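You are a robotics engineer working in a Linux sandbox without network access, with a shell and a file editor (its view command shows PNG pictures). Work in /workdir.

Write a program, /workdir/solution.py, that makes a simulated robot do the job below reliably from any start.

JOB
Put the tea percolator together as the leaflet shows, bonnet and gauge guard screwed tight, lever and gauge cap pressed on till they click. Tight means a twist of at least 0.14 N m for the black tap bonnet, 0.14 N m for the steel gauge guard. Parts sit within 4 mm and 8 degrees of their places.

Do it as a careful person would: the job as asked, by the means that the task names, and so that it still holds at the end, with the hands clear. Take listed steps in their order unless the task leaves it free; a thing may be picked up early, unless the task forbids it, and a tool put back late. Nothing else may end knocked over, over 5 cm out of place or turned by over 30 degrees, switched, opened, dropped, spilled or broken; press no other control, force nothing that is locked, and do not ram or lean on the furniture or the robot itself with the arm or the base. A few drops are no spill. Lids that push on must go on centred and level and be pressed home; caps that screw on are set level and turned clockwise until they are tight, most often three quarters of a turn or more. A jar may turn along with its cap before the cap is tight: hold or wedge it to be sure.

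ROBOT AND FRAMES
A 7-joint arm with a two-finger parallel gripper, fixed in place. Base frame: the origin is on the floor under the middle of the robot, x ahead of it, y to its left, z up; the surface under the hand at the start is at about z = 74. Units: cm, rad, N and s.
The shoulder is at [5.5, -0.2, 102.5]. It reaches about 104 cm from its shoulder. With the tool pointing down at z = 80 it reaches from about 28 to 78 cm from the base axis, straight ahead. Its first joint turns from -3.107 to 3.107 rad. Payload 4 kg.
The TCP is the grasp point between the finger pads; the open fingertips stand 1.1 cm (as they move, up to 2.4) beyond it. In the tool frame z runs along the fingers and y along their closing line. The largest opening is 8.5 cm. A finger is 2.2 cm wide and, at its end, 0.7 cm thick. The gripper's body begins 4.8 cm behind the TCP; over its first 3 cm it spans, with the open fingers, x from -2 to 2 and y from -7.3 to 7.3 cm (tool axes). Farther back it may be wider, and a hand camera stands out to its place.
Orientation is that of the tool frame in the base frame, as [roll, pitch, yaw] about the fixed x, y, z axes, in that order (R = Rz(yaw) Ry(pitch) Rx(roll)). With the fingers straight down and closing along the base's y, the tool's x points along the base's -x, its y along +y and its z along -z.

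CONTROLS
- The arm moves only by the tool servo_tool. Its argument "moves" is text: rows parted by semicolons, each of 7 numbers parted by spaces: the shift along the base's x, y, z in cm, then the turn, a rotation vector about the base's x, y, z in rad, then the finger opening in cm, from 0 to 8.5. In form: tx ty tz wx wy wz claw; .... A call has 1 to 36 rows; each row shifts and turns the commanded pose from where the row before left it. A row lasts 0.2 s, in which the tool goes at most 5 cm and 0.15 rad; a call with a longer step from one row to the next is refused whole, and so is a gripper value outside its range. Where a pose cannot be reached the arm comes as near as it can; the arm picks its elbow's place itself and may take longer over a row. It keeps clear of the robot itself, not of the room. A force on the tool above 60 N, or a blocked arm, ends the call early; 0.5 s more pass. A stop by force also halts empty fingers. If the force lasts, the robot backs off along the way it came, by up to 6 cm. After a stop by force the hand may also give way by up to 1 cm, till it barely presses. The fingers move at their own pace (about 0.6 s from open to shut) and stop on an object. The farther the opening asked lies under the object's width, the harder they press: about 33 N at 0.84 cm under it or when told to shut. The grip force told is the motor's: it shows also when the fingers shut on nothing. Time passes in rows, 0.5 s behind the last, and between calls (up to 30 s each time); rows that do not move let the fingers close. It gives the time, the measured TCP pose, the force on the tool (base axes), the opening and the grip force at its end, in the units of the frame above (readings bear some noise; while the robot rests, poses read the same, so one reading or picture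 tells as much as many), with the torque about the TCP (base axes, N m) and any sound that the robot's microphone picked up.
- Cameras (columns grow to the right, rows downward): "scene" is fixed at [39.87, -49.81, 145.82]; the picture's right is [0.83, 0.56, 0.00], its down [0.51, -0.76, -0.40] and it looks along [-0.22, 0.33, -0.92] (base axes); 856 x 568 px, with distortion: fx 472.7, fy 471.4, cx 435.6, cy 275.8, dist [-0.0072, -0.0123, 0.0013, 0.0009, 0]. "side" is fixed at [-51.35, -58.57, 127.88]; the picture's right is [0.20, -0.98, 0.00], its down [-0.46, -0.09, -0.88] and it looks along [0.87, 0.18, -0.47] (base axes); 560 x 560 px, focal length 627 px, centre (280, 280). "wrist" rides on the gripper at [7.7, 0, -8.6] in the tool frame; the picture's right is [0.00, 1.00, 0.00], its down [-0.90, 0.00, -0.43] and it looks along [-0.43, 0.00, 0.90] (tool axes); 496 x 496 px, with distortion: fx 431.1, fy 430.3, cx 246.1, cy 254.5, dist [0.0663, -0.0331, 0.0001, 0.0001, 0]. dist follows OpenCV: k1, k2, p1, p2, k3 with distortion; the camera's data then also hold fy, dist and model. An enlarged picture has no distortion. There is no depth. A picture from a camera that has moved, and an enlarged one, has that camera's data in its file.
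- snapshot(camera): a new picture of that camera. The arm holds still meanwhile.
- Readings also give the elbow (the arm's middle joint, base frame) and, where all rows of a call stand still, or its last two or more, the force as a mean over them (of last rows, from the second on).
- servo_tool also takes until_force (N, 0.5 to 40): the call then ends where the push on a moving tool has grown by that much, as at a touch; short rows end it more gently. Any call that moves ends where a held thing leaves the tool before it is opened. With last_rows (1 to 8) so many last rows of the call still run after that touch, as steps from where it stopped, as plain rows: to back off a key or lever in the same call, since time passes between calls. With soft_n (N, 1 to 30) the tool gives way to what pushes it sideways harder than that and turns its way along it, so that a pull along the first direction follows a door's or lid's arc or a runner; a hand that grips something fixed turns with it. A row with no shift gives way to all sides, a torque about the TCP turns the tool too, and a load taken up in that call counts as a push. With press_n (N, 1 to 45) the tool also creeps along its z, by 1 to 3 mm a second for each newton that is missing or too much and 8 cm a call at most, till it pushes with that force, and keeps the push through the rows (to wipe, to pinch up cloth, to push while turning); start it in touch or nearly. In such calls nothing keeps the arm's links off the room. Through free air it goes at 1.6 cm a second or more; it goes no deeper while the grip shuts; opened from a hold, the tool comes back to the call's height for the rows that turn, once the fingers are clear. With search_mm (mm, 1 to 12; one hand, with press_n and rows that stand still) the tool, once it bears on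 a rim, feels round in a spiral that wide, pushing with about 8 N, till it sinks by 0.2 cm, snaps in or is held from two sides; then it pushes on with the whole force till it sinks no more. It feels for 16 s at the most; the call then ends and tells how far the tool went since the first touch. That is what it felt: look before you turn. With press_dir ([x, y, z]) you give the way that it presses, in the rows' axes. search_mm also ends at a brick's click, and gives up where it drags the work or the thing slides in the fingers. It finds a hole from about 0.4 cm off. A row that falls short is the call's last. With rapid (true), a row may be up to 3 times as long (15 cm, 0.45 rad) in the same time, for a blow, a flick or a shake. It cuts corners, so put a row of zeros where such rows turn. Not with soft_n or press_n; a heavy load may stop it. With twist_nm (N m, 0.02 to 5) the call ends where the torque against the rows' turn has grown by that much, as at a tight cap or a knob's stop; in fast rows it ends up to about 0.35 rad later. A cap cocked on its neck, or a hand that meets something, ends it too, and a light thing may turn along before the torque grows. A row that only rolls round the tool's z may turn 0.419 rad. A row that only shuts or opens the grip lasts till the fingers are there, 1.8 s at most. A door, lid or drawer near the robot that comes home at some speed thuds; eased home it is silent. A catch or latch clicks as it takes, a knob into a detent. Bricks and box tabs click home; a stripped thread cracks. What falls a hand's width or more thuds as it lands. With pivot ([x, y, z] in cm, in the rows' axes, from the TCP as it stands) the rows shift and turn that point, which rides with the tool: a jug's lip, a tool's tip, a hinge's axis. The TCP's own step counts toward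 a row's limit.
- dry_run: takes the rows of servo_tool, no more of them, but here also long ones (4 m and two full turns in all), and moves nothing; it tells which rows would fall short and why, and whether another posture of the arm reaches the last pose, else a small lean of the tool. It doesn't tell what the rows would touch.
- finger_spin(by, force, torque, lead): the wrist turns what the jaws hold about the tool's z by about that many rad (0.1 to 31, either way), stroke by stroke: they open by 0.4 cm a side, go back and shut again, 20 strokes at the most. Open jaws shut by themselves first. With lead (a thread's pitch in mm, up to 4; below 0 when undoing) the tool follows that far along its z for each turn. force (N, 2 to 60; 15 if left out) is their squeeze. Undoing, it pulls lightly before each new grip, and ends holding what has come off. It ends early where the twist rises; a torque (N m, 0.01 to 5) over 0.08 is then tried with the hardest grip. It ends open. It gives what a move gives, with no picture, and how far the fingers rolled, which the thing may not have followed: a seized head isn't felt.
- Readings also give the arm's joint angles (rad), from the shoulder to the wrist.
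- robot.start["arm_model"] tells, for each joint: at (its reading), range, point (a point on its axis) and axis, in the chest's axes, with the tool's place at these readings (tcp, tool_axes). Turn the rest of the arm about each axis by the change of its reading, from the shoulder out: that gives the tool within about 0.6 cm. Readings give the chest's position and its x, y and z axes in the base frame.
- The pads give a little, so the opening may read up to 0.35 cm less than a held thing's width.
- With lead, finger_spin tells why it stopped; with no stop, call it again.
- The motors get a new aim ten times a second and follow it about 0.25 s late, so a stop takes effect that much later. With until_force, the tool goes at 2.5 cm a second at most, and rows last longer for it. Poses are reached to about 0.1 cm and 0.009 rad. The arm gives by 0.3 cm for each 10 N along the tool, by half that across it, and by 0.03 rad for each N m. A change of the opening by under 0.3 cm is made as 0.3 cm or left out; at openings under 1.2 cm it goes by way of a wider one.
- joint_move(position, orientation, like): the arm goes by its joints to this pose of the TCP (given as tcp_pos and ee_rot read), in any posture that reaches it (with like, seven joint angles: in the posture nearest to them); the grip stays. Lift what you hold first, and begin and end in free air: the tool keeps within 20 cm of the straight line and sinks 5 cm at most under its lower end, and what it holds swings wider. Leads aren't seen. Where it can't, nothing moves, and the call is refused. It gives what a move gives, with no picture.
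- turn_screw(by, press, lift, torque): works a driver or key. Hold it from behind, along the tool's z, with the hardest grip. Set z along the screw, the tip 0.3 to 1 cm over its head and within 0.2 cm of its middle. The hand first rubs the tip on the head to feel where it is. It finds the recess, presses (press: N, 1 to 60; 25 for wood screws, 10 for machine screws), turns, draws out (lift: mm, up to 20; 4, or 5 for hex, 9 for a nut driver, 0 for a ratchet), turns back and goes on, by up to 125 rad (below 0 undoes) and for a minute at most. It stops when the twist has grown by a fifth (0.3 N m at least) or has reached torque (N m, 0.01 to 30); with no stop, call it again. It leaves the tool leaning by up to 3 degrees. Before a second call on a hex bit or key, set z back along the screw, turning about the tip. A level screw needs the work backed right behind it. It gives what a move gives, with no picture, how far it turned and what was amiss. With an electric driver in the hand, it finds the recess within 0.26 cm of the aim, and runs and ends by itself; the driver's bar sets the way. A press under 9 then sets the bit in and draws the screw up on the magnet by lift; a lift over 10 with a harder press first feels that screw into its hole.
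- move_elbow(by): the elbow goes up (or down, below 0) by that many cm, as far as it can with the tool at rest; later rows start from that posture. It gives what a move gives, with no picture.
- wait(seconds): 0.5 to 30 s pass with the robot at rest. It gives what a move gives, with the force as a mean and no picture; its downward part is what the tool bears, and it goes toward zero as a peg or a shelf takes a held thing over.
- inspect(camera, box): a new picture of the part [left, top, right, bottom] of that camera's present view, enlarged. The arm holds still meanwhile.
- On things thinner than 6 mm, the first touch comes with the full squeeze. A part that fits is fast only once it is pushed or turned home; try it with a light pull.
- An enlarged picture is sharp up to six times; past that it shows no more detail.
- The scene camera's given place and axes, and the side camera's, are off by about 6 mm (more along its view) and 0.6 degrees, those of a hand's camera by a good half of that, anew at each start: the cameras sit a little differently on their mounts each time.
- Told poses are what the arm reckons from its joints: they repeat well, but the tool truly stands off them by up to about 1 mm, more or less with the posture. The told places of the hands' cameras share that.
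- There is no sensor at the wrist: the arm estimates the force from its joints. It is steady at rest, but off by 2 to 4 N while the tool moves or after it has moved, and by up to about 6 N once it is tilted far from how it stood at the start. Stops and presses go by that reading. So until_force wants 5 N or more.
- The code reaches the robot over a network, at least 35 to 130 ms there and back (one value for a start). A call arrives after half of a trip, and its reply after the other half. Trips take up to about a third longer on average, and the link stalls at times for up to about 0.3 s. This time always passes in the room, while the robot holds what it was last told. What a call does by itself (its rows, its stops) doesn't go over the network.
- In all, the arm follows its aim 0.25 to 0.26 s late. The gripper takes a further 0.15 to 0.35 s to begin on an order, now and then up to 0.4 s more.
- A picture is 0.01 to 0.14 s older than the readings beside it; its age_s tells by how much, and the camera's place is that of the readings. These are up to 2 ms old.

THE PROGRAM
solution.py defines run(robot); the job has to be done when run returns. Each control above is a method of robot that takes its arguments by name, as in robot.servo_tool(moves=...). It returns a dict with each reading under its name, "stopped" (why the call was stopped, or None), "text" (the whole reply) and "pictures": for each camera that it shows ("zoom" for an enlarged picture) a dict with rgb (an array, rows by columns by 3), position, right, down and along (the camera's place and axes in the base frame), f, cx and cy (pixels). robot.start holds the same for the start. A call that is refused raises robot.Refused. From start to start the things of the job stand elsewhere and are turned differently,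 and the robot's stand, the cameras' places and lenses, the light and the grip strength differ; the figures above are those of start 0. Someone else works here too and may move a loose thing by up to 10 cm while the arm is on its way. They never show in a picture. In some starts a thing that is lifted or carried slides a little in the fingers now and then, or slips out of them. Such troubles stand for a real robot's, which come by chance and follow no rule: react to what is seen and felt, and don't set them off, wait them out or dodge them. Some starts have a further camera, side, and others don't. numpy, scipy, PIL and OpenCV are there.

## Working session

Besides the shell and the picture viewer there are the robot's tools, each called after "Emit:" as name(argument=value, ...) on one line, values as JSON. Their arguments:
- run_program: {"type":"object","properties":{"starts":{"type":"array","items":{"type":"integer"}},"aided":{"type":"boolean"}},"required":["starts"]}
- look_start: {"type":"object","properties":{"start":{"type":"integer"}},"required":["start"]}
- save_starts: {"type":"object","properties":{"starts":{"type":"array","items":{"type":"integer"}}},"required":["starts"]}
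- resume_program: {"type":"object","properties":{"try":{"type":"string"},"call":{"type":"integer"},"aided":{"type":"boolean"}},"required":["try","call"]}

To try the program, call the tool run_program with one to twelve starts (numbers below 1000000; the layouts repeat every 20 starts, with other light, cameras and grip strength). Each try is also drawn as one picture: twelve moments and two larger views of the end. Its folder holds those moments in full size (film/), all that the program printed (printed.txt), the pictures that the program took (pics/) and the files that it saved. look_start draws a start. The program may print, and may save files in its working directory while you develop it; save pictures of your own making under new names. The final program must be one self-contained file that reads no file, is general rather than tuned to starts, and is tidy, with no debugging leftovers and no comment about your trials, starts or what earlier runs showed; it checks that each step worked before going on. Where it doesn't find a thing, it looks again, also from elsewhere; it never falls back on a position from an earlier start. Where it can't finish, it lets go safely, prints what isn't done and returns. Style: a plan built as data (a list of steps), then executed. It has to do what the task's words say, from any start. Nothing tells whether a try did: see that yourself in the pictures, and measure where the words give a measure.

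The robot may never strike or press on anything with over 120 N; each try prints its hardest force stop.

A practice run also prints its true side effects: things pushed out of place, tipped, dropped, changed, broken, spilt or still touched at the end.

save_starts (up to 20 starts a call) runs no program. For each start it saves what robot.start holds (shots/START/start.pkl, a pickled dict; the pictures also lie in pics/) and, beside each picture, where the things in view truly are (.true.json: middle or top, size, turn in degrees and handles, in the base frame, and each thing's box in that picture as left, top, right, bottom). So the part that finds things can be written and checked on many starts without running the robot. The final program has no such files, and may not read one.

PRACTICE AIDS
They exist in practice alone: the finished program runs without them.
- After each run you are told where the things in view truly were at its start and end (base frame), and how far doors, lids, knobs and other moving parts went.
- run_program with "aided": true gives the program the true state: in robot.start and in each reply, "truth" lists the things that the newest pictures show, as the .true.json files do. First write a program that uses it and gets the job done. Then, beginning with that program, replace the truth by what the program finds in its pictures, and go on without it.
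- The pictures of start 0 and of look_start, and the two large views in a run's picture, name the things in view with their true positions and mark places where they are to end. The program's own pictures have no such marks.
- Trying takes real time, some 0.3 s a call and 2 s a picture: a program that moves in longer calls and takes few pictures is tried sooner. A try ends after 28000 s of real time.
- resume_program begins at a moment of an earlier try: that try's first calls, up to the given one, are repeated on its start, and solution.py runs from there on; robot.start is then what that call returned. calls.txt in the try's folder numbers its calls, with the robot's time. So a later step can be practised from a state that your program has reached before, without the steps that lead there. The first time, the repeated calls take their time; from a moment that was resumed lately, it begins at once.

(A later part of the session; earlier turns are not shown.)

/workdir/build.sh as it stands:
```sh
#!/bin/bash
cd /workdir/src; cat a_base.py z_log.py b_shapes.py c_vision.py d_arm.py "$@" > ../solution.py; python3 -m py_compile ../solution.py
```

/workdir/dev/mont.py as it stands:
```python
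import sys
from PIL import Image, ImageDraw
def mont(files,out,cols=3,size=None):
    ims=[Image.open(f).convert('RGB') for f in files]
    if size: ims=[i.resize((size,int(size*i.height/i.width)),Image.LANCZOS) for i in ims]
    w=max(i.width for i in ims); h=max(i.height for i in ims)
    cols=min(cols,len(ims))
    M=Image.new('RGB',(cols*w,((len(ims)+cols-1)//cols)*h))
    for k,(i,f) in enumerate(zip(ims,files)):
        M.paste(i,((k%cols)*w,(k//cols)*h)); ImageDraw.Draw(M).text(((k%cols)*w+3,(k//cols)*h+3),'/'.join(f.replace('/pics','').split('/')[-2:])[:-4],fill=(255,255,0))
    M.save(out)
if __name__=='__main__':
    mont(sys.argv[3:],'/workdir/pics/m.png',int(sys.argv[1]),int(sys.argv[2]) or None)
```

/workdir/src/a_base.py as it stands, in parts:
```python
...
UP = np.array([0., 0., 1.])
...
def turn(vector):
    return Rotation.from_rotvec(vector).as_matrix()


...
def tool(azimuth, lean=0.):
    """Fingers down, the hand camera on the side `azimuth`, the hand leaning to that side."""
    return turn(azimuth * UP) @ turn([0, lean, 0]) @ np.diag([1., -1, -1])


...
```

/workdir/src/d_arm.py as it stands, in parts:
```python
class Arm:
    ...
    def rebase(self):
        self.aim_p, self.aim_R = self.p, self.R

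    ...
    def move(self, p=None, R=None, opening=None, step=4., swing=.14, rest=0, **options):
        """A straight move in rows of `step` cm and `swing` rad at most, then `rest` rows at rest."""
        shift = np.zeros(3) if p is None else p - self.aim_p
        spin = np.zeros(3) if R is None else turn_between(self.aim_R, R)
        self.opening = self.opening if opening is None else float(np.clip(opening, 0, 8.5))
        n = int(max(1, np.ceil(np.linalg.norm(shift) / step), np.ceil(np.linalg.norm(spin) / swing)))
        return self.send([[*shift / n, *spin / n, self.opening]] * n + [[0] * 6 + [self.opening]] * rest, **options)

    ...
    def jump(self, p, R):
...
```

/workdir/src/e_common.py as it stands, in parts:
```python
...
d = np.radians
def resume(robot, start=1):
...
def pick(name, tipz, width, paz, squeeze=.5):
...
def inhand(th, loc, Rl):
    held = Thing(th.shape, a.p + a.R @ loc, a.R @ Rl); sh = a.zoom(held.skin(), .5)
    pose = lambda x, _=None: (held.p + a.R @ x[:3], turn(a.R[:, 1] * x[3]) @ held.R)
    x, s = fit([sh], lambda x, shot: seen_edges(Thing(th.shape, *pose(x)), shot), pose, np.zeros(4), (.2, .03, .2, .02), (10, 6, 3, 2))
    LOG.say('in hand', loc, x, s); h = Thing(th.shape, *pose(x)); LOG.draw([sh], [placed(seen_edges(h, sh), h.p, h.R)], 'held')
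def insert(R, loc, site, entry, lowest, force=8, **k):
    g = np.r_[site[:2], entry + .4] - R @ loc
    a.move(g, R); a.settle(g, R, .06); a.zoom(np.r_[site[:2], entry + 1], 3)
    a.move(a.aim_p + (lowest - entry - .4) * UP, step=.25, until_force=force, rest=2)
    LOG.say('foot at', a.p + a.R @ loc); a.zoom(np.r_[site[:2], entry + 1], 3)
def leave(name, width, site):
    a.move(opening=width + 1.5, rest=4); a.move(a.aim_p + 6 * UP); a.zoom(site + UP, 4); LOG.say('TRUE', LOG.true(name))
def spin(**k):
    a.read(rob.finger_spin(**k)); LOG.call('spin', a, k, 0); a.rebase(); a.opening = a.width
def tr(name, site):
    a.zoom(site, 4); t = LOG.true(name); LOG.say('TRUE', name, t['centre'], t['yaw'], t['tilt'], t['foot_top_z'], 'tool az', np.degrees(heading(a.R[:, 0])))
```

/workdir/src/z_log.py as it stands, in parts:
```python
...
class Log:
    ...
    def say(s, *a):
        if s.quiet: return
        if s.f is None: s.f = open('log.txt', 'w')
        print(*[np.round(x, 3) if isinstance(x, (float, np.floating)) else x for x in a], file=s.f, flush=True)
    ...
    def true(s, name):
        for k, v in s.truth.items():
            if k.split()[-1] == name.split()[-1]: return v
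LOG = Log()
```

```bash
cd /workdir/runs; cut -c1-400 $(ls -d 0* | tail -1)/log.txt
```

```text
['stopped', 'text', 'clock', 'tcp_pos', 'ee_rot', 'contact_force', 'moment', 'width', 'gripper_force', 'joint angles', 'elbow', "joints allow a turn about the tool's z of", 'chest position', 'chest axes', 'truth', 'pictures', 'arm_model']
   #1 servo 2  [28.38  8.94 88.31] err [ 0.03  0.07 -0.05] [-0.002  0.005  0.   ] F [1.3, 0.5, 2.0] M [-0.07, 0.27, 0.01] w 5.47 0.1 q7 -1.38 t 177.1
   #2 spin 0 {'by': 12, 'force': 20, 'torque': 0.16, 'lead': 2} [28.45  8.94 88.25] err [ 0.1   0.07 -0.11] [0.001 0.007 0.63 ] F [1.4, 1.3, 1.5] M [-0.16, 0.25, 0.09] w 5.89 0.1 q7 -0.77 t 219.1 | the twist at the wrist rose to the torque asked for ['mean force: [1.42, 1.48, 1.83]', 'fingers rolled: 6.562', 'strokes: 4', 'stopped: the twist at the wrist rose to the torque asked for']
TRUE bonnet [28.5, 8.9, 86.6] -80.0 0 [85.2, 88.0] tool az -21.601
   #4 servo 2  [28.43  8.93 88.27] err [-0.02 -0.01  0.02] [ 0.002  0.003 -0.005] F [0.8, 2.0, 0.9] M [-0.28, 0.16, -0.02] w 4.99 0.0 q7 -1.34 t 220.3
   #5 servo 5  [28.46  8.95 88.28] err [0.01 0.01 0.03] [ 0.003  0.003 -0.002] F [1.5, -0.1, 1.9] M [0.12, 0.27, -0.03] w 3.91 43.4 q7 -1.34 t 222.3 | None ['mean force: [1.24, 0.59, 1.82]']
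   #6 servo 31 {'twist_nm': 0.1} [28.46  8.95 88.29] err [0.01 0.01 0.04] [0.003 0.002 0.885] F [0.7, 1.0, 1.9] M [0.06, 0.24, -0.12] w 3.91 43.5 q7 -1.35 t 223.2 | stopped in row 2: the torque grew by the amount asked []
   #7 servo 3  [28.46  8.95 88.29] err [0. 0. 0.] [-0.    -0.     0.002] F [0.7, 0.8, 1.7] M [0.04, 0.26, -0.12] w 3.91 43.3 q7 -1.35 t 224.4 | None ['mean force: [0.77, 0.79, 1.66]']
TRUE bonnet [28.5, 8.9, 86.6] -81.0 0 [85.2, 88.0] tool az -60.676
{'name': 'tea percolator', 'centre': [39.4, 9.0, 85.2], 'size': [21.9, 29.3, 22.5], 'yaw': -90.0, 'tilt': 0, 'foot_top_z': [74.0, 96.5], 'n': 8}
   #9 servo 5  [28.46  8.95 88.29] err [0. 0. 0.] [0.   0.   0.01] F [1.4, 0.5, 1.1] M [-0.01, 0.25, 0.12] w 5.04 0.0 q7 -1.34 t 226.5 | None ['mean force: [1.22, 0.53, 1.16]']
TRUE bonnet [28.5, 8.9, 86.6] -81.0 0 [85.2, 88.0] tool az -60.218
   #11 servo 1  [28.46  8.95 88.28] err [ 0.    0.   -0.01] [0.002 0.003 0.011] F [1.6, 1.2, 0.4] M [-0.12, 0.35, 0.09] w 5.04 0.1 q7 -1.33 t 227.3
   #12 servo 5  [28.46  8.95 88.29] err [0. 0. 0.] [0.002 0.003 0.011] F [1.6, 1.2, 0.5] M [-0.11, 0.35, 0.09] w 3.96 43.6 q7 -1.33 t 229.5 | None ['mean force: [1.65, 1.24, 0.44]']
   #13 servo 31 {'twist_nm': 0.2} [28.46  8.95 88.29] err [0. 0. 0.] [0.003 0.002 0.89 ] F [1.0, 0.8, 0.3] M [-0.08, 0.24, -0.02] w 3.96 43.6 q7 -1.35 t 230.5 | stopped in row 2: the torque grew by the amount asked []
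   #14 servo 3  [28.46  8.95 88.29] err [0. 0. 0.] [0. 0. 0.] F [1.0, 0.7, 0.3] M [-0.07, 0.26, -0.03] w 3.96 43.9 q7 -1.35 t 231.7 | None ['mean force: [1.01, 0.69, 0.29]']
TRUE bonnet [28.5, 8.9, 86.6] -82.0 0 [85.2, 88.0] tool az -60.504
{'name': 'tea percolator', 'centre': [39.4, 9.0, 85.2], 'size': [21.9, 29.3, 22.5], 'yaw': -90.0, 'tilt': 0, 'foot_top_z': [74.0, 96.5], 'n': 15}
   #16 servo 5  [28.46  8.95 88.3 ] err [0.   0.   0.01] [-0.     0.     0.009] F [0.5, 1.0, 1.1] M [-0.1, 0.17, 0.07] w 5.04 0.0 q7 -1.34 t 233.7 | None ['mean force: [0.6, 0.88, 0.75]']
TRUE bonnet [28.5, 8.9, 86.6] -82.0 0 [85.2, 88.0] tool az -59.989
   #18 servo 1  [28.46  8.95 88.29] err [0. 0. 0.] [0.002 0.003 0.008] F [1.4, 0.5, 1.4] M [-0.08, 0.35, 0.06] w 5.04 0.0 q7 -1.33 t 234.6
   #19 servo 5  [28.46  8.95 88.3 ] err [0.   0.   0.01] [0.002 0.003 0.01 ] F [1.5, 0.5, 1.7] M [-0.07, 0.34, 0.11] w 3.96 43.8 q7 -1.33 t 236.6 | None ['mean force: [1.4, 0.51, 1.48]']
   #20 servo 30 {'twist_nm': 0.3} [28.46  8.96 88.29] err [0.   0.01 0.  ] [0.004 0.002 0.774] F [1.4, 1.0, 2.2] M [-0.07, 0.37, 0.02] w 3.96 43.9 q7 -1.46 t 238.8 | stopped in row 6: the torque grew by the amount asked []
   #21 servo 3  [28.46  8.97 88.29] err [0.   0.01 0.  ] [-0.     0.    -0.001] F [1.3, 1.3, 2.2] M [-0.04, 0.36, -0.02] w 3.96 43.5 q7 -1.46 t 239.9 | None ['mean force: [1.37, 1.26, 2.25]']
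TRUE bonnet [28.5, 8.9, 86.6] -89.0 0 [85.2, 88.0] tool az -67.265
{'name': 'tea percolator', 'centre': [39.4, 9.0, 85.2], 'size': [21.9, 29.3, 22.5], 'yaw': -90.0, 'tilt': 0, 'foot_top_z': [74.0, 96.5], 'n': 22}
   #23 servo 5  [28.46  8.97 88.29] err [0.   0.01 0.  ] [-0.     0.    -0.001] F [1.6, 0.7, 2.3] M [-0.02, 0.27, -0.03] w 5.04 0.1 q7 -1.46 t 242.0 | None ['mean force: [1.53, 0.85, 2.2]']
TRUE bonnet [28.5, 8.9, 86.6] -89.0 0 [85.2, 88.0] tool az -67.265
   #25 servo 1  [28.46  8.95 88.29] err [ 0.   -0.01  0.  ] [0.003 0.003 0.003] F [0.6, 1.2, 2.0] M [-0.16, 0.17, -0.06] w 5.04 0.0 q7 -1.34 t 242.9
   #26 servo 5  [28.47  8.95 88.3 ] err [ 0.01 -0.01  0.01] [0.003 0.003 0.003] F [0.2, 1.1, 2.2] M [-0.13, 0.14, -0.05] w 4.0 43.6 q7 -1.34 t 244.8 | None ['mean force: [0.37, 1.18, 2.13]']
   #27 servo 30 {'twist_nm': 0.45} [28.46  8.96 88.29] err [0. 0. 0.] [0.003 0.001 0.898] F [0.2, 2.4, 1.2] M [-0.26, 0.16, 0.01] w 4.0 43.7 q7 -1.34 t 245.8 | stopped in row 3: the torque grew by the amount asked []
   #28 servo 3  [28.46  8.96 88.29] err [0. 0. 0.] [0. 0. 0.] F [0.1, 2.2, 1.1] M [-0.25, 0.15, -0.01] w 4.0 43.5 q7 -1.34 t 247.1 | None ['mean force: [0.17, 2.28, 0.99]']
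TRUE bonnet [28.5, 9.0, 86.6] -88.0 0 [85.2, 88.0] tool az -60.103
{'name': 'tea percolator', 'centre': [39.4, 9.0, 85.2], 'size': [21.9, 29.3, 22.5], 'yaw': -90.0, 'tilt': 0, 'foot_top_z': [74.0, 96.5], 'n': 29}
   #30 servo 5  [28.46  8.96 88.29] err [0. 0. 0.] [0. 0. 0.] F [0.6, 2.0, 0.5] M [-0.21, 0.26, 0.04] w 4.99 0.1 q7 -1.34 t 249.1 | None ['mean force: [0.49, 2.05, 0.61]']
TRUE bonnet [28.5, 9.0, 86.6] -88.0 0 [85.2, 88.0] tool az -60.103
   #32 servo 1  [28.46  8.96 88.29] err [0. 0. 0.] [ 0.002  0.002 -0.002] F [0.7, 1.9, 0.6] M [-0.21, 0.27, 0.03] w 4.99 0.0 q7 -1.34 t 250.0
   #33 servo 5  [28.46  8.96 88.3 ] err [0.   0.   0.01] [0.002 0.002 0.   ] F [0.7, 1.9, 0.6] M [-0.21, 0.25, 0.05] w 4.0 43.8 q7 -1.34 t 252.2 | None ['mean force: [0.65, 1.96, 0.64]']
   #34 servo 31 {'twist_nm': 0.7} [28.43  9.02 88.25] err [-0.03  0.06 -0.04] [-0.    -0.004  0.66 ] F [0.9, 0.1, 2.0] M [0.14, 0.2, -0.11] w 3.89 39.4 q7 -1.58 t 255.2 | stopped in row 11: the torque grew by the amount asked []
   #35 servo 3  [28.43  9.02 88.25] err [0. 0. 0.] [0. 0. 0.] F [1.1, -0.4, 2.1] M [0.16, 0.21, -0.17] w 3.89 39.4 q7 -1.58 t 256.4 | None ['mean force: [1.01, -0.34, 2.09]']
TRUE bonnet [28.5, 9.0, 86.6] -89.0 0 [85.2, 88.0] tool az -73.682
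{'name': 'tea percolator', 'centre': [39.4, 9.0, 85.2], 'size': [21.9, 29.3, 22.5], 'yaw': -90.0, 'tilt': 0, 'foot_top_z': [74.0, 96.5], 'n': 36}
   #37 servo 5  [28.43  9.02 88.25] err [0. 0. 0.] [0. 0. 0.] F [0.9, -0.7, 1.5] M [0.2, 0.23, -0.04] w 4.99 0.0 q7 -1.58 t 258.4 | None ['mean force: [0.97, -0.62, 1.65]']
TRUE bonnet [28.5, 9.0, 86.6] -89.0 0 [85.2, 88.0] tool az -73.682
   #39 servo 1  [28.43  9.04 88.24] err [ 0.    0.02 -0.01] [ 0.001 -0.001  0.005] F [1.0, 0.9, 1.6] M [-0.07, 0.3, 0.09] w 4.99 0.0 q7 -1.38 t 259.3
   #40 servo 5  [28.42  9.02 88.25] err [-0.01  0.    0.  ] [-0.     0.001  0.006] F [1.5, 0.7, 1.8] M [-0.08, 0.37, 0.07] w 4.0 43.6 q7 -1.38 t 261.3 | None ['mean force: [1.3, 0.73, 1.88]']
   #41 servo 30 {'twist_nm': 1.0} [28.39  9.1  88.21] err [-0.04  0.08 -0.04] [-0.002 -0.001  0.627] F [1.0, 1.9, 1.5] M [-0.08, 0.19, 0.23] w 3.89 39.2 q7 -1.66 t 265.1 | stopped in row 11: the torque grew by the amount asked []
   #42 servo 3  [28.39  9.1  88.21] err [0. 0. 0.] [0. 0. 0.] F [0.9, 1.3, 1.2] M [-0.09, 0.18, 0.21] w 3.89 39.8 q7 -1.66 t 266.2 | None ['mean force: [0.98, 1.39, 1.13]']
TRUE bonnet [28.5, 9.0, 86.6] -89.0 0 [85.2, 88.0] tool az -75.63
{'name': 'tea percolator', 'centre': [39.4, 9.0, 85.2], 'size': [21.9, 29.3, 22.5], 'yaw': -90.0, 'tilt': 0, 'foot_top_z': [74.0, 96.5], 'n': 43}
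   #44 servo 5  [28.39  9.1  88.21] err [0. 0. 0.] [0. 0. 0.] F [0.6, 1.5, 1.1] M [-0.09, 0.18, 0.12] w 4.99 0.1 q7 -1.66 t 268.3 | None ['mean force: [0.71, 1.48, 1.09]']
TRUE bonnet [28.5, 9.0, 86.6] -89.0 0 [85.2, 88.0] tool az -75.63
   #46 servo 1  [28.4   9.09 88.21] err [ 0.01 -0.01  0.  ] [-0.002 -0.001  0.001] F [1.3, -0.4, 0.7] M [0.23, 0.28, 0.02] w 4.99 0.1 q7 -1.43 t 269.2
   #47 servo 5  [28.36  9.06 88.22] err [-0.03 -0.04  0.01] [-0.     0.004  0.005] F [0.4, 0.0, 1.6] M [-0.03, 0.26, 0.02] w 4.0 43.5 q7 -1.41 t 271.2 | None ['mean force: [0.41, -0.32, 1.46]']
   #48 servo 30 {'twist_nm': 1.5} [28.42  9.17 88.21] err [0.03 0.07 0.  ] [-0.002 -0.001  0.034] F [0.1, 0.4, -0.7] M [-0.03, 0.0, 1.03] w 3.91 41.0 q7 -2.27 t 280.2
   #49 servo 3  [28.42  9.16 88.2 ] err [ 0.03  0.06 -0.01] [-0.    -0.     0.029] F [0.4, 2.5, -0.7] M [0.06, 0.06, 0.99] w 3.91 41.4 q7 -2.27 t 281.3 | None ['mean force: [0.12, 0.83, -0.63]']
TRUE bonnet [28.4, 9.1, 86.6] -90.0 0 [85.2, 88.0] tool az -109.893
{'name': 'tea percolator', 'centre': [39.4, 9.0, 85.2], 'size': [21.9, 29.3, 22.5], 'yaw': -91.0, 'tilt': 0, 'foot_top_z': [74.0, 96.5], 'n': 50}
   #51 servo 5  [28.39  9.05 88.2 ] err [ 0.   -0.05 -0.01] [-0.    -0.     0.002] F [0.0, -0.1, 1.7] M [0.04, 0.06, 0.07] w 5.04 0.1 q7 -2.29 t 283.4 | None ['mean force: [-0.05, 0.44, 1.15]']
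TRUE bonnet [28.4, 9.1, 86.6] -90.0 0 [85.2, 88.0] tool az -111.44
real 143.285
```

```bash
cd /workdir/src; sed -n '1,2p;106,110p' ../runs/009_start1/calls.txt; cat > e_exp3.py <<'E'
def run(robot):
    resume(robot)
    a.move(a.aim_p + 6 * UP); R = tool(d(-90))
    th, loc, Rl = pick('lever', 3.2, .95, d(-90))
    a.jump(tap + 26 * UP, R); inhand(th, loc, Rl); insert(R, loc, tap, 90.6, 87.5, 7)
    for f in (12, 20, 30):
        a.move(press_n=f, rest=8); LOG.say('foot at', a.p + a.R @ loc); tr('lever', tap + 3 * UP)
    leave('lever', 1, tap + 3 * UP)
    R = tool(d(0))
    th, loc, Rl = pick('seal', .9, 1.2, d(-90), .3)
    a.jump(gauge + 22 * UP, R); inhand(th, loc, Rl); insert(R, loc, gauge, gauge[2], gauge[2] - .8, 8)
    leave('seal', 1.2, gauge); a.move(a.aim_p + 8 * UP); a.move(R=tool(d(-90))); tr('seal', gauge)
    LOG.say('real', time.time() - LOG.t0)
E
../build.sh e_common.py e_exp3.py
```

```text
1 2.2 s servo_tool
2 2.3 s inspect
106 239.9 s servo_tool
107 240.0 s inspect
108 242.0 s servo_tool
109 242.1 s inspect
110 242.9 s servo_tool
```

Emit:
resume_program(try="runs/009_start1", call=115, aided=true)

```text
start 1: the program ran to its end; ended at 311 s after 46 calls; force stops 0; side effects: none; picture: runs/010_start1/film.png
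truly, at the start (base frame, cm): tea percolator middle [39.5, 9.0, 85.2], turned -90.0 degrees; white valve cup middle [54.5, -9.0, 75.9], turned -90.0 degrees; brass plunger middle [29.5, -10.0, 77.2], turned -90.0 degrees; orange gauge seal middle [54.2, -29.3, 75.2], turned -90.0 degrees; clear gauge tube middle [29.5, -16.0, 78.7], turned -90.0 degrees; steel riser stem middle [29.8, -27.0, 80.8], turned -90.0 degrees; steel tea basket middle [52.5, 44.0, 76.4], turned -90.0 degrees; steel basket cover middle [52.5, 30.0, 75.7], turned -90.0 degrees; percolator lid middle [35.0, 37.0, 76.8], turned -90.0 degrees; grey drip pan middle [44.0, -13.5, 75.4], turned -90.0 degrees; black tap bonnet middle [54.0, -16.5, 75.8], turned -90.0 degrees; red tap lever middle [54.2, -23.0, 77.5], turned -90.0 degrees; steel gauge guard middle [37.5, -22.5, 78.9], turned -90.0 degrees; blue gauge cap middle [37.5, -29.2, 75.9], turned -90.0 degrees; teal parts tray middle [42.0, 37.0, 74.7], turned -90.0 degrees
truly, at the end (base frame, cm): tea percolator middle [39.4, 9.0, 85.2], turned -90.0 degrees; brass plunger middle [28.5, 8.9, 87.8], turned -89.0 degrees; orange gauge seal middle [34.6, 9.0, 86.0], turned 0.0 degrees; clear gauge tube middle [29.5, -16.0, 78.7], turned -90.0 degrees; steel riser stem middle [29.8, -27.0, 80.8], turned -90.0 degrees; steel tea basket middle [52.5, 44.0, 76.4], turned -90.0 degrees; steel basket cover middle [52.5, 30.0, 75.7], turned -90.0 degrees; percolator lid middle [35.0, 37.0, 76.8], turned -90.0 degrees; grey drip pan middle [44.0, -13.5, 75.4], turned -90.0 degrees; black tap bonnet middle [28.5, 9.0, 86.6], turned -88.0 degrees; red tap lever middle [28.5, 9.0, 91.1], turned -90.0 degrees; steel gauge guard middle [37.5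, -22.5, 78.9], turned -90.0 degrees; blue gauge cap middle [37.5, -29.2, 75.9], turned -90.0 degrees; teal parts tray middle [42.0, -19.0, 75.1], turned -90.0 degrees; teal parts tray middle [42.0, 37.0, 74.7], turned -90.0 degrees
```

```bash
cd /workdir/runs; cut -c1-330 $(ls -d 0* | tail -1)/log.txt
```

```text
['stopped', 'text', 'clock', 'tcp_pos', 'ee_rot', 'contact_force', 'mean force', 'moment', 'width', 'gripper_force', 'joint angles', 'elbow', "joints allow a turn about the tool's z of", 'chest position', 'chest axes', 'truth', 'pictures', 'arm_model']
   #1 servo 2  [28.42  8.92 94.34] err [-0.03  0.    0.04] [-0.    -0.004  0.002] F [2.0, 0.6, 0.3] M [-0.02, 0.46, 0.05] w 4.99 0.0 q7 -1.43 t 250.1
   #2 servo 4  [ 28.34   8.94 107.97] err [-0.08  0.02 -0.03] [ 0.001 -0.005 -0.   ] F [1.1, -0.7, 0.9] M [0.08, 0.28, 0.08] w 2.99 0.1 q7 -1.49 t 251.5
   #3 jump 0  [ 54.18 -22.99 106.06] err [-0.02  0.01  0.06] [ 0.002  0.002 -0.002] F [1.2, 1.5, 1.9] M [-0.18, 0.29, -0.04] w 2.99 0.0 q7 -1.05 t 255.1
   #4 servo 5  [ 54.22 -22.99  87.56] err [ 0.02  0.01 -0.04] [ 0.002  0.002 -0.002] F [1.5, 1.0, 0.8] M [-0.01, 0.43, 0.08] w 2.99 0.1 q7 -1.01 t 256.8
lever [ 54.2 -23.   74.4] [ 54.172 -22.968  74.407] 0.542
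   #6 servo 2  [ 54.18 -22.93  80.01] err [0.01 0.04 0.  ] [ 0.002  0.002 -0.002] F [0.9, 3.1, 0.6] M [-0.4, 0.18, 0.15] w 2.99 0.0 q7 -0.99 t 258.0
   #7 servo 6  [ 54.16 -22.9   79.98] err [-0.01  0.07 -0.03] [ 0.002  0.002 -0.002] F [1.0, 3.3, 0.5] M [-0.34, 0.22, 0.16] w 0.99 22.8 q7 -0.99 t 260.2 | None ['mean force: [0.95, 3.28, 0.54]']
in hand [0.079 0.    5.573] [ 0.081  0.016 -0.108 -0.007] 0.589
   #9 servo 2  [ 54.15 -22.95  83.04] err [-0.02  0.02  0.03] [ 0.002  0.002 -0.002] F [0.2, 0.8, 0.9] M [-0.08, 0.23, 0.03] w 0.99 22.7 q7 -1.0 t 261.2
   #10 servo 7  [ 54.2  -22.94 109.5 ] err [ 0.03  0.03 -0.07] [ 0.002  0.002 -0.002] F [0.5, 1.1, 1.3] M [-0.16, 0.26, 0.04] w 0.99 22.7 q7 -1.05 t 264.0
   #11 jump 0  [ 28.52   8.94 112.12] err [ 0.04  0.   -0.08] [0.005 0.002 0.002] F [2.4, 0.5, -0.2] M [0.09, 0.46, 0.07] w 0.99 22.7 q7 -1.92 t 267.4
in hand [0.079 0.    5.573] [ 0.06   0.014 -0.048 -0.005] 0.647
   #13 servo 4  [28.48  9.05 96.52] err [ 0.    0.03 -0.05] [0.002 0.001 0.002] F [0.7, 0.9, 1.8] M [-0.12, 0.32, 0.05] w 0.99 22.7 q7 -1.94 t 269.6
   #15 servo 16 {'until_force': 7} [28.47  9.03 93.67] err [-0.01  0.01  0.6 ] [0.002 0.001 0.002] F [2.0, 1.1, 1.7] M [-0.09, 0.44, 0.12] w 0.99 22.9 q7 -1.94 t 273.0 | stopped in row 14: the force on the tool changed by as much as was asked []
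foot at [28.467  8.962 88.097]
   #17 servo 9 {'press_n': 12} [28.52  9.06 93.65] err [ 0.05  0.03 -0.02] [0. 0. 0.] F [0.2, 0.5, 11.5] M [-0.14, 0.53, 0.1] w 0.99 23.0 q7 -1.94 t 275.6 | None ['mean force: [0.21, 0.38, 11.05]']
foot at [28.517  8.992 88.077]
TRUE lever [28.5, 8.9, 91.2] -90.0 0 [88.1, 94.3] tool az -89.897
   #19 servo 9 {'press_n': 20} [28.47  9.07 93.54] err [-0.05  0.01 -0.11] [0. 0. 0.] F [-3.5, -0.2, 20.0] M [-0.05, 0.6, 0.07] w 0.99 23.2 q7 -1.94 t 278.1 | None ['mean force: [-3.08, -0.21, 19.21]', 'heard: snap']
foot at [28.467  9.002 87.967]
TRUE lever [28.5, 9.0, 91.1] -90.0 0 [88.0, 94.2] tool az -89.897
   #21 servo 9 {'press_n': 30} [28.47  9.08 93.54] err [0.   0.01 0.  ] [-0.002 -0.002 -0.   ] F [-4.3, -1.7, 30.4] M [-0.12, 0.71, 0.1] w 0.99 22.8 q7 -1.95 t 280.5 | None ['mean force: [-4.61, -1.24, 29.24]']
foot at [28.479  9.001 87.967]
TRUE lever [28.5, 9.0, 91.1] -90.0 0 [88.0, 94.2] tool az -89.897
   #23 servo 5  [28.46  9.07 93.54] err [-0.01 -0.01  0.  ] [-0.     0.002 -0.   ] F [2.1, 1.0, 1.0] M [-0.03, 0.37, 0.12] w 2.48 0.0 q7 -1.94 t 283.0 | None ['mean force: [2.06, 1.09, 1.12]']
   #24 servo 2  [28.49  9.03 98.49] err [ 0.02 -0.05 -1.05] [ 0.002  0.    -0.   ] F [1.0, 0.9, -0.1] M [-0.03, 0.22, -0.05] w 2.48 0.1 q7 -1.93 t 284.0
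TRUE {'name': 'red tap lever', 'centre': [28.5, 9.0, 91.1], 'size': [2.5, 2.3, 6.2], 'yaw': -90.0, 'tilt': 0, 'foot_top_z': [88.0, 94.2], 'n': 25}
   #26 servo 3  [ 28.53   8.97 106.95] err [ 0.04 -0.06 -1.05] [ 0.002 -0.002 -0.   ] F [-0.3, -0.1, 0.4] M [-0.02, -0.02, -0.01] w 3.2 0.0 q7 -1.92 t 285.2
   #27 jump 0  [ 54.23 -29.31 105.98] err [ 0.03 -0.01 -0.02] [ 0.     0.004 -0.003] F [1.7, 1.0, 1.1] M [-0.09, 0.44, 0.16] w 3.2 0.0 q7 -0.93 t 288.9
   #28 servo 6  [ 54.22 -29.34  83.02] err [ 0.02 -0.04  0.02] [ 0.     0.004 -0.003] F [1.1, 0.2, 1.4] M [0.0, 0.33, 0.13] w 3.2 0.0 q7 -0.88 t 290.7
seal [ 54.2 -29.3  74.4] [ 54.166 -29.356  74.411] 0.838
   #30 servo 2  [ 54.23 -29.36  77.77] err [ 0.06 -0.    0.06] [ 0.     0.004 -0.003] F [0.8, 1.5, -0.1] M [-0.19, 0.14, 0.19] w 3.2 0.0 q7 -0.86 t 291.8
   #31 servo 6  [ 54.21 -29.34  77.76] err [0.04 0.02 0.05] [ 0.     0.004 -0.003] F [1.2, 1.6, -0.4] M [-0.18, 0.2, 0.21] w 1.2 12.8 q7 -0.86 t 294.0 | None ['mean force: [1.13, 1.62, -0.24]']
in hand [0.016 0.    3.35 ] [-0.067 -0.005  0.072 -0.009] 0.303
   #33 servo 2  [ 54.22 -29.34  80.72] err [0.05 0.02 0.01] [ 0.     0.004 -0.003] F [0.9, -0.5, -0.7] M [0.19, 0.19, 0.0] w 1.2 12.2 q7 -0.87 t 295.1
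   #34 servo 7  [ 54.15 -29.4  107.48] err [-0.02 -0.04  0.13] [ 0.     0.004 -0.003] F [0.0, 1.0, 0.8] M [-0.01, 0.06, 0.21] w 1.2 12.8 q7 -0.93 t 297.3
   #35 jump 0  [ 34.61   8.94 107.82] err [ 0.03 -0.01 -0.03] [ 0.004 -0.002  0.   ] F [0.9, 0.8, 0.6] M [0.07, 0.32, 0.07] w 1.2 12.4 q7 -0.29 t 300.4
in hand [0.016 0.    3.35 ] [ 0.04  -0.002 -0.131 -0.028] 0.303
   #37 servo 5  [34.57  8.95 89.57] err [ 0.01  0.   -0.03] [ 0.002  0.002 -0.002] F [1.2, 0.3, 1.4] M [-0.04, 0.29, 0.08] w 1.2 13.2 q7 -0.3 t 302.1
   #39 servo 7 {'until_force': 8} [34.63  8.97 88.46] err [0.07 0.02 0.06] [ 0.004 -0.001 -0.002] F [1.6, 1.8, 2.0] M [-0.16, 0.38, 0.13] w 1.2 12.4 q7 -0.3 t 304.1 | None ['mean force: [1.65, 1.68, 2.13]']
foot at [34.65   8.982 85.11 ]
   #41 servo 5  [34.62  8.97 88.39] err [ 0.06  0.02 -0.01] [ 0.004 -0.001 -0.002] F [1.9, 1.8, 0.3] M [-0.25, 0.4, 0.16] w 2.69 0.1 q7 -0.3 t 306.2 | None ['mean force: [1.74, 1.71, 1.05]']
   #42 servo 2  [34.58  8.96 94.42] err [0.02 0.01 0.02] [ 0.004 -0.003 -0.002] F [1.7, 0.4, 0.8] M [0.07, 0.33, 0.0] w 2.69 0.1 q7 -0.3 t 307.2
TRUE {'name': 'orange gauge seal', 'centre': [34.6, 9.0, 86.0], 'size': [1.2, 1.2, 1.6], 'yaw': 0.0, 'tilt': 0, 'foot_top_z': [85.2, 86.8], 'n': 43}
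   #44 servo 2  [ 34.6    8.94 102.38] err [ 0.04 -0.01 -0.02] [ 0.004 -0.003 -0.002] F [0.4, -0.4, 1.1] M [0.07, 0.12, 0.05] w 2.69 0.0 q7 -0.3 t 308.3
   #45 servo 12  [ 34.62   8.89 102.39] err [ 0.06 -0.06 -0.01] [ 0.003 -0.001 -0.002] F [0.8, 0.7, 1.1] M [-0.02, 0.33, 0.05] w 2.69 0.1 q7 -1.87 t 311.2
TRUE seal [34.6, 9.0, 86.0] 0.0 0 [85.2, 86.8] tool az -90.126
real 86.398
```

```bash
cd /workdir/src; tail -3 ../runs/010_start1/calls.txt; cat > e_exp4.py <<'E'
def run(robot):
    resume(robot)
    R = tool(d(0)); a.move(R=R, opening=0, rest=4); a.move(np.r_[gauge[:2], 86.8 + 2.4 + .4]); a.move(a.aim_p - 1 * UP, step=.2, until_force=6)
    for f in (8, 15, 25):
        a.move(press_n=f, rest=6); LOG.say('tip at', a.p[2] - 2.4)
    a.move(a.aim_p + 15 * UP, opening=4); a.rebase(); a.move(R=tool(d(-90))); tr('seal', gauge)
    R = tool(d(-90))
    th, loc, Rl = pick('guard', 7.9, 2.06, d(-90))
    a.jump(gauge + 26 * UP, R); inhand(th, loc, Rl); insert(R, loc, gauge, 86.8, 85.0, 7); tr('guard', gauge + 5 * UP)
    spin(by=25, force=20, torque=.16, lead=2); tr('guard', gauge + 5 * UP)
    for tq in (.2, .3, .45, .8):
        a.move(opening=0, rest=4)
        a.move(R=turn(-.5 * UP) @ a.aim_R, swing=.03, twist_nm=tq); a.move(opening=3, rest=4); tr('guard', gauge + 5 * UP)
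    leave('guard', 2.06, gauge + 7 * UP); top = LOG.true('guard')['foot_top_z'][1]
    th, loc, Rl = pick('tube', 7.6, 1.2, d(-90), .3)
    a.jump(gauge + 28 * UP, R); inhand(th, loc, Rl); insert(R, loc, gauge, top, top - 7.5, 6); leave('tube', 1.2, gauge + 7 * UP)
    th, loc, Rl = pick('cap', .4, 2.8, d(-90))
    a.jump(gauge + 26 * UP, R); inhand(th, loc, Rl); insert(R, loc, gauge, top + 1.2, top - 2.5, 6)
    for f in (10, 15, 20, 30):
        a.move(press_n=f, rest=8); LOG.say('foot at', a.p + a.R @ loc); tr('cap', gauge + 9 * UP)
    leave('cap', 2.8, gauge + 8 * UP); LOG.say(LOG.true('tube'))
    LOG.say('real', time.time() - LOG.t0)
E
../build.sh e_common.py e_exp4.py
```

```text
159 308.3 s servo_tool
160 311.2 s servo_tool
161 311.3 s inspect
```

Emit:
resume_program(try="runs/010_start1", call=160, aided=true)

```text
start 1: the program ran to its end; ended at 523 s after 90 calls; force stops 0; side effects: none; picture: runs/011_start1/film.png
truly, at the start (base frame, cm): tea percolator middle [39.5, 9.0, 85.2], turned -90.0 degrees; white valve cup middle [54.5, -9.0, 75.9], turned -90.0 degrees; brass plunger middle [29.5, -10.0, 77.2], turned -90.0 degrees; orange gauge seal middle [54.2, -29.3, 75.2], turned -90.0 degrees; clear gauge tube middle [29.5, -16.0, 78.7], turned -90.0 degrees; steel riser stem middle [29.8, -27.0, 80.8], turned -90.0 degrees; steel tea basket middle [52.5, 44.0, 76.4], turned -90.0 degrees; steel basket cover middle [52.5, 30.0, 75.7], turned -90.0 degrees; percolator lid middle [35.0, 37.0, 76.8], turned -90.0 degrees; grey drip pan middle [44.0, -13.5, 75.4], turned -90.0 degrees; black tap bonnet middle [54.0, -16.5, 75.8], turned -90.0 degrees; red tap lever middle [54.2, -23.0, 77.5], turned -90.0 degrees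; steel gauge guard middle [37.5, -22.5, 78.9], turned -90.0 degrees; blue gauge cap middle [37.5, -29.2, 75.9], turned -90.0 degrees; teal parts tray middle [42.0, 37.0, 74.7], turned -90.0 degrees
truly, at the end (base frame, cm): tea percolator middle [39.4, 9.0, 85.2], turned -90.0 degrees; brass plunger middle [28.5, 9.0, 87.8], turned -89.0 degrees; orange gauge seal middle [34.6, 9.1, 86.0], turned 0.0 degrees; clear gauge tube middle [34.6, 9.0, 91.1], turned -90.0 degrees; steel riser stem middle [29.8, -27.0, 80.8], turned -90.0 degrees; steel tea basket middle [52.5, 44.0, 76.4], turned -90.0 degrees; steel basket cover middle [52.5, 30.0, 75.7], turned -90.0 degrees; percolator lid middle [35.0, 37.0, 76.8], turned -90.0 degrees; grey drip pan middle [44.0, -13.5, 75.4], turned -90.0 degrees; black tap bonnet middle [28.4, 9.0, 86.6], turned -88.0 degrees; red tap lever middle [28.4, 9.0, 91.1], turned -90.0 degrees; steel gauge guard middle [34.5, 9.0, 89.3], turned -65.0 degrees; blue gauge cap middle [34.5, 9.0, 94.5], turned -90.0 degrees; teal parts tray middle [42.0, -19.0, 75.1], turned -90.0 degrees; teal parts tray middle [42.0, 37.0, 74.7], turned -90.0 degrees
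```

```bash
cd /workdir/runs; grep -v "servo [0-9]*  \[\|jump" $(ls -d 0* | tail -1)/log.txt | cut -c1-330
```

```text
['stopped', 'text', 'clock', 'tcp_pos', 'ee_rot', 'contact_force', 'moment', 'width', 'gripper_force', 'joint angles', 'elbow', "joints allow a turn about the tool's z of", 'chest position', 'chest axes', 'truth', 'pictures', 'arm_model']
   #3 servo 5 {'until_force': 6} [34.59  9.03 89.18] err [0.01 0.08 0.58] [-0.001 -0.006  0.005] F [0.1, 1.2, 2.4] M [-0.11, 0.12, 0.04] w 0.0 34.8 q7 -0.32 t 317.9 | stopped in row 4: the force on the tool changed by as much as was asked []
   #4 servo 7 {'press_n': 8} [34.6   9.03 89.16] err [ 0.01  0.   -0.02] [0. 0. 0.] F [-1.4, 0.7, 9.1] M [-0.12, 0.15, 0.04] w 0.0 34.1 q7 -0.32 t 319.9 | None ['mean force: [-1.09, 0.83, 7.69]']
tip at 86.76
   #5 servo 7 {'press_n': 15} [34.6   9.03 89.14] err [ 0.    0.   -0.02] [ 0.    -0.001  0.   ] F [-2.6, 0.2, 14.4] M [-0.13, 0.2, 0.03] w 0.0 34.7 q7 -0.32 t 321.9 | None ['mean force: [-2.51, 0.29, 14.1]']
tip at 86.74
   #6 servo 7 {'press_n': 25} [34.59  9.01 89.12] err [-0.01 -0.02 -0.02] [0. 0. 0.] F [-4.7, -0.5, 24.4] M [-0.16, 0.25, 0.03] w 0.0 33.5 q7 -0.32 t 323.8 | None ['mean force: [-4.68, -0.49, 24.12]']
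tip at 86.72
TRUE seal [34.6, 9.0, 86.0] 0.0 0 [85.2, 86.8] tool az -90.47
guard [ 37.5 -22.5  74.4] [ 37.451 -22.552  74.415] 0.722
in hand [ 0.062  0.    10.295] [-0.148 -0.03   0.119 -0.003] 0.582
in hand [ 0.062  0.    10.295] [-0.139 -0.026  0.105 -0.005] 0.592
   #23 servo 11 {'until_force': 7} [34.53  8.95 95.69] err [-0.05 -0.06  0.39] [0.002 0.002 0.002] F [2.0, 0.1, 2.1] M [0.15, 0.5, 0.06] w 2.07 25.4 q7 -1.91 t 348.4 | stopped in row 9: the force on the tool changed by as much as was asked []
foot at [34.514  8.908 85.395]
TRUE guard [34.5, 9.0, 89.9] -90.0 0 [85.4, 94.4] tool az -89.897
   #26 spin 0 {'by': 25, 'force': 20, 'torque': 0.16, 'lead': 2} [34.51  8.96 95.25] err [-0.02  0.01 -0.44] [-0.001  0.005 -0.709] F [0.7, 0.6, 0.6] M [0.02, 0.25, 0.1] w 3.15 0.0 q7 -2.57 t 419.2 | None ['mean force: [0.79, 0.52, 0.58]', 'fingers rolled: 16.406', 'strokes: 6']
TRUE guard [34.5, 9.0, 89.4] 49.0 0 [84.9, 93.9] tool az -130.52
   #29 servo 17 {'twist_nm': 0.2} [34.49  8.98 95.23] err [-0.02  0.02 -0.02] [0.001 0.    0.005] F [2.8, 0.1, 1.7] M [0.07, 0.49, -0.05] w 2.07 43.0 q7 -3.06 t 425.7
TRUE guard [34.5, 9.0, 89.4] 21.0 0 [84.9, 93.9] tool az -158.767
   #33 servo 17 {'twist_nm': 0.3} [34.48  9.   95.22] err [-0.03  0.04 -0.03] [ 0.005 -0.001  0.01 ] F [0.9, 0.9, 1.6] M [0.04, 0.21, 0.06] w 2.07 43.9 q7 -3.06 t 435.3
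TRUE guard [34.5, 9.0, 89.3] -7.0 0 [84.8, 93.8] tool az 172.804
   #37 servo 17 {'twist_nm': 0.45} [34.48  9.01 95.24] err [-0.03  0.05 -0.01] [ 0.008 -0.003  0.013] F [2.0, 3.0, 0.9] M [0.29, 0.2, 0.11] w 2.07 44.4 q7 -3.06 t 443.3
TRUE guard [34.5, 9.0, 89.3] -36.0 0 [84.8, 93.8] tool az 143.812
   #41 servo 17 {'twist_nm': 0.8} [34.51  9.02 95.24] err [ 0.    0.06 -0.01] [ 0.007 -0.002  0.012] F [3.6, 4.9, 0.7] M [-0.24, 0.51, 0.22] w 2.07 44.0 q7 -3.06 t 451.1
TRUE guard [34.5, 9.0, 89.3] -65.0 0 [84.8, 93.8] tool az 115.508
TRUE {'name': 'steel gauge guard', 'centre': [34.5, 9.0, 89.3], 'size': [3.0, 3.0, 9.0], 'yaw': -65.0, 'tilt': 0, 'foot_top_z': [84.8, 93.8], 'n': 46}
tube [ 29.5 -16.   74.4] [ 29.462 -16.029  74.401] 0.777
in hand [-0.011  0.    10.009] [-0.053 -0.026 -0.029 -0.005] 0.663
in hand [-0.011  0.    10.009] [-0.006 -0.025 -0.045 -0.001] 0.707
   #60 servo 34 {'until_force': 6} [34.66  8.95 96.8 ] err [0.08 0.01 0.49] [0.002 0.002 0.002] F [0.1, 0.3, 3.4] M [0.09, 0.18, 0.02] w 1.2 16.7 q7 -1.9 t 484.1 | stopped in row 33: the force on the tool changed by as much as was asked []
foot at [34.644  8.981 86.791]
TRUE {'name': 'clear gauge tube', 'centre': [34.6, 9.0, 91.1], 'size': [1.2, 1.2, 8.6], 'yaw': -90.0, 'tilt': 0, 'foot_top_z': [86.8, 95.4], 'n': 64}
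cap [ 37.5 -29.2  74.4] [ 37.453 -29.23   74.414] 0.776
in hand [0.046 0.    2.776] [ 0.023  0.026 -0.102  0.005] 0.67
in hand [0.046 0.    2.776] [ 0.04   0.025 -0.102  0.011] 0.661
   #78 servo 19 {'until_force': 6} [34.56  9.02 95.78] err [-0.02  0.02  1.7 ] [ 0.002 -0.002  0.001] F [0.3, 1.1, 2.8] M [-0.09, 0.26, 0.16] w 2.81 21.7 q7 -1.91 t 509.4 | stopped in row 13: the force on the tool changed by as much as was asked []
foot at [34.564  8.98  93.004]
   #80 servo 9 {'press_n': 10} [34.52  9.04 95.66] err [-0.04  0.02 -0.12] [-0.     0.003  0.001] F [-1.9, 0.3, 9.7] M [0.14, 0.43, 0.24] w 2.81 20.6 q7 -1.91 t 511.9 | None ['mean force: [-1.7, 0.53, 8.8]', 'heard: snap']
foot at [34.516  9.    92.884]
TRUE cap [34.5, 9.0, 94.5] -90.0 0 [92.9, 96.0] tool az -89.897
   #82 servo 9 {'press_n': 15} [34.53  9.04 95.64] err [ 0.01  0.   -0.02] [ 0.    -0.001 -0.   ] F [-3.4, -0.1, 14.6] M [0.13, 0.39, 0.23] w 2.81 21.0 q7 -1.91 t 514.3 | None ['mean force: [-3.33, -0.07, 14.54]']
foot at [34.528  9.    92.864]
TRUE cap [34.5, 9.0, 94.5] -90.0 0 [92.9, 96.0] tool az -89.897
   #84 servo 9 {'press_n': 20} [34.54  9.04 95.4 ] err [ 0.01  0.   -0.24] [ 0.    -0.002  0.002] F [-4.0, -0.4, 18.4] M [0.09, 0.53, 0.26] w 2.81 21.6 q7 -1.91 t 516.8 | None ['mean force: [-4.24, -0.33, 18.35]']
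foot at [34.545  9.    92.624]
TRUE cap [34.5, 9.0, 94.5] -90.0 0 [92.9, 96.0] tool az -89.782
   #86 servo 9 {'press_n': 30} [34.53  9.07 94.33] err [-0.01  0.03 -1.07] [ 0.    -0.016 -0.002] F [-10.7, 0.0, 28.5] M [-0.28, -0.24, 0.05] w 2.76 20.2 q7 -1.92 t 519.2 | None ['mean force: [-8.37, -0.2, 24.62]']
foot at [34.579  9.03  91.555]
TRUE cap [34.5, 9.0, 94.5] -90.0 0 [92.9, 96.0] tool az -89.897
TRUE {'name': 'blue gauge cap', 'centre': [34.5, 9.0, 94.5], 'size': [2.8, 2.8, 3.1], 'yaw': -90.0, 'tilt': 0, 'foot_top_z': [92.9, 96.0], 'n': 90}
{'name': 'clear gauge tube', 'centre': [34.6, 9.0, 91.1], 'size': [1.2, 1.2, 8.6], 'yaw': -90.0, 'tilt': 0, 'foot_top_z': [86.8, 95.4], 'n': 90}
real 162.613
```

```bash
cd /workdir/src; tail -3 ../runs/011_start1/calls.txt; cat > e_exp5.py <<'E'
def run(robot):
    resume(robot)
    R = tool(d(90)); well = np.r_[ob[:2], 82.9]
    th, loc, Rl = pick('stem', 10.8, 1.0, d(-90), 1)
    a.move(np.r_[a.p[:2], 118]); a.jump(np.r_[ob[:2], 118], R); inhand(th, loc, Rl); insert(R, loc, well, 83, 81, 6)
    a.move(press_n=12, rest=6); LOG.say('foot at', a.p + a.R @ loc); leave('stem', 1, well + 10 * UP); top = LOG.true('stem')['foot_top_z'][1]
    th, loc, Rl = pick('basket', 2.0, 1.8, d(90))
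    a.jump(np.r_[ob[:2], 110], R); inhand(th, loc, Rl); insert(R, loc, well, top, top - 7, 6); leave('basket', 1.8, well + 10 * UP)
    th, loc, Rl = pick('cover', .9, 2.16, d(90))
    a.jump(np.r_[ob[:2], 110], R); inhand(th, loc, Rl); insert(R, loc, well, top, top - 4, 6); leave('cover', 2.2, well + 10 * UP)
    th, loc, Rl = pick('lid', 3.0, 3.15, d(90), .9)
    a.jump(np.r_[ob[:2], 112], R); inhand(th, loc, Rl); insert(R, loc, well, 96.6, 94.5, 6)
    for f in (10, 20, 30):
        a.move(press_n=f, rest=8); LOG.say('foot at', a.p + a.R @ loc); tr('lid', well + 15 * UP)
    leave('lid', 3.2, well + 14 * UP)
    LOG.say('real', time.time() - LOG.t0)
E
../build.sh e_common.py e_exp5.py
```

```text
248 521.7 s servo_tool
249 522.7 s servo_tool
250 522.8 s inspect
```

Emit:
resume_program(try="runs/011_start1", call=249, aided=true)

```text
start 1: the program crashed; ended at 568 s after 30 calls; force stops 0; side effects: pot basket is still touched; picture: runs/012_start1/film.png
truly, at the start (base frame, cm): tea percolator middle [39.5, 9.0, 85.2], turned -90.0 degrees; white valve cup middle [54.5, -9.0, 75.9], turned -90.0 degrees; brass plunger middle [29.5, -10.0, 77.2], turned -90.0 degrees; orange gauge seal middle [54.2, -29.3, 75.2], turned -90.0 degrees; clear gauge tube middle [29.5, -16.0, 78.7], turned -90.0 degrees; steel riser stem middle [29.8, -27.0, 80.8], turned -90.0 degrees; steel tea basket middle [52.5, 44.0, 76.4], turned -90.0 degrees; steel basket cover middle [52.5, 30.0, 75.7], turned -90.0 degrees; percolator lid middle [35.0, 37.0, 76.8], turned -90.0 degrees; grey drip pan middle [44.0, -13.5, 75.4], turned -90.0 degrees; black tap bonnet middle [54.0, -16.5, 75.8], turned -90.0 degrees; red tap lever middle [54.2, -23.0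, 77.5], turned -90.0 degrees; steel gauge guard middle [37.5, -22.5, 78.9], turned -90.0 degrees; blue gauge cap middle [37.5, -29.2, 75.9], turned -90.0 degrees; teal parts tray middle [42.0, 37.0, 74.7], turned -90.0 degrees
truly, at the end (base frame, cm): tea percolator middle [39.4, 9.0, 85.2], turned -90.0 degrees; orange gauge seal middle [34.6, 9.1, 86.0], turned 0.0 degrees; clear gauge tube middle [34.6, 9.0, 91.1], turned -90.0 degrees; steel riser stem middle [46.3, 9.0, 88.4], turned 90.0 degrees; steel tea basket middle [52.6, 44.1, 105.9], turned -90.0 degrees; steel basket cover middle [52.5, 30.0, 75.7], turned -90.0 degrees; percolator lid middle [35.0, 37.0, 76.8], turned -90.0 degrees; grey drip pan middle [44.0, -13.5, 75.4], turned -90.0 degrees; black tap bonnet middle [28.4, 9.0, 86.6], turned -88.0 degrees; red tap lever middle [28.4, 9.0, 91.1], turned -90.0 degrees; steel gauge guard middle [34.5, 9.0, 89.3], turned -65.0 degrees; blue gauge cap middle [34.5, 9.0, 94.5], turned -90.0 degrees; teal parts tray middle [42.0, 37.0, 74.7], turned -90.0 degrees; leaflet middle [86.1, 41.1, 87.3], turned -94.0 degrees; green t-shirt middle [62.3, 71.8, 74.6], its own corners (two of the hem, then the upper outer ends) [[78.1, 76.7, 74.9], [78.0, 67.4, 74.9], [67.8, 62.0, 75.0], [67.8, 81.7, 73.7]], the middle of its top edge [80.6, 72.1, 74.2], 27% lying open
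Traceback (most recent call last):
  File "solution.py", line 619, in run
    a.jump(np.r_[ob[:2], 110], R); inhand(th, loc, Rl); insert(R, loc, well, top, top - 7, 6); leave('basket', 1.8, well + 10 * UP)
    ~~~~~~^^^^^^^^^^^^^^^^^^^^^^^
  File "solution.py", line 514, in jump
    reply = self.read(self.robot.joint_move(position=p.tolist(), orientation=angles.tolist(), like=q.tolist()))
                      ~~~~~~~~~~~~~~~~~~~~~^^^^^^^^^^^^^^^^^^^^^^^^^^^^^^^^^^^^^^^^^^^^^^^^^^^^^^^^^^^^^^^^^^^
  File "solution.py", line 101, in call
    r = getattr(robot, name)(**k); log.n += 1; log.note(r); return r
Refused: it found no way there; nothing moved
```

```bash
cd /workdir/runs; grep -v "servo [0-9]*  \[\|jump" $(ls -d 0* | tail -1)/log.txt | cut -c1-330 ; python3 ../dev/mont.py 6 330 01[012]*/o*.jpg
```

```text
['stopped', 'text', 'clock', 'tcp_pos', 'ee_rot', 'contact_force', 'moment', 'width', 'gripper_force', 'joint angles', 'elbow', "joints allow a turn about the tool's z of", 'chest position', 'chest axes', 'truth', 'pictures', 'arm_model']
stem [ 29.8 -27.   74.4] [ 29.752 -27.03   74.415] 0.712
in hand [-0.017  0.    13.245] [ 0.055  0.012 -0.076  0.002] 0.653
in hand [-0.017  0.    13.245] [ 0.053  0.006 -0.064  0.002] 0.693
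   #15 servo 12 {'until_force': 6} [46.29  8.99 95.25] err [ 0.05 -0.01  1.  ] [-0.    -0.002 -0.005] F [-0.2, 0.0, 1.3] M [0.09, 0.18, 0.19] w 0.99 43.5 q7 1.34 t 547.6 | stopped in row 8: the force on the tool changed by as much as was asked []
foot at [46.311  8.973 82.005]
   #17 servo 7 {'press_n': 12} [46.33  9.01 95.23] err [ 0.04  0.02 -0.02] [-0.    -0.004  0.   ] F [-1.0, -1.2, 10.7] M [0.1, 0.32, 0.11] w 0.99 43.9 q7 1.34 t 549.6 | None ['mean force: [-1.37, -0.8, 10.19]']
foot at [46.404  8.993 81.985]
TRUE {'name': 'steel riser stem', 'centre': [46.3, 9.0, 88.4], 'size': [4.8, 4.8, 12.8], 'yaw': 90.0, 'tilt': 0, 'foot_top_z': [82.0, 94.8], 'n': 20}
basket [52.5 44.  74.4] [52.527 44.025 74.369] 0.719
in hand [0.045 0.    4.391] [-0.031 -0.004  0.075 -0.003] 0.815
```

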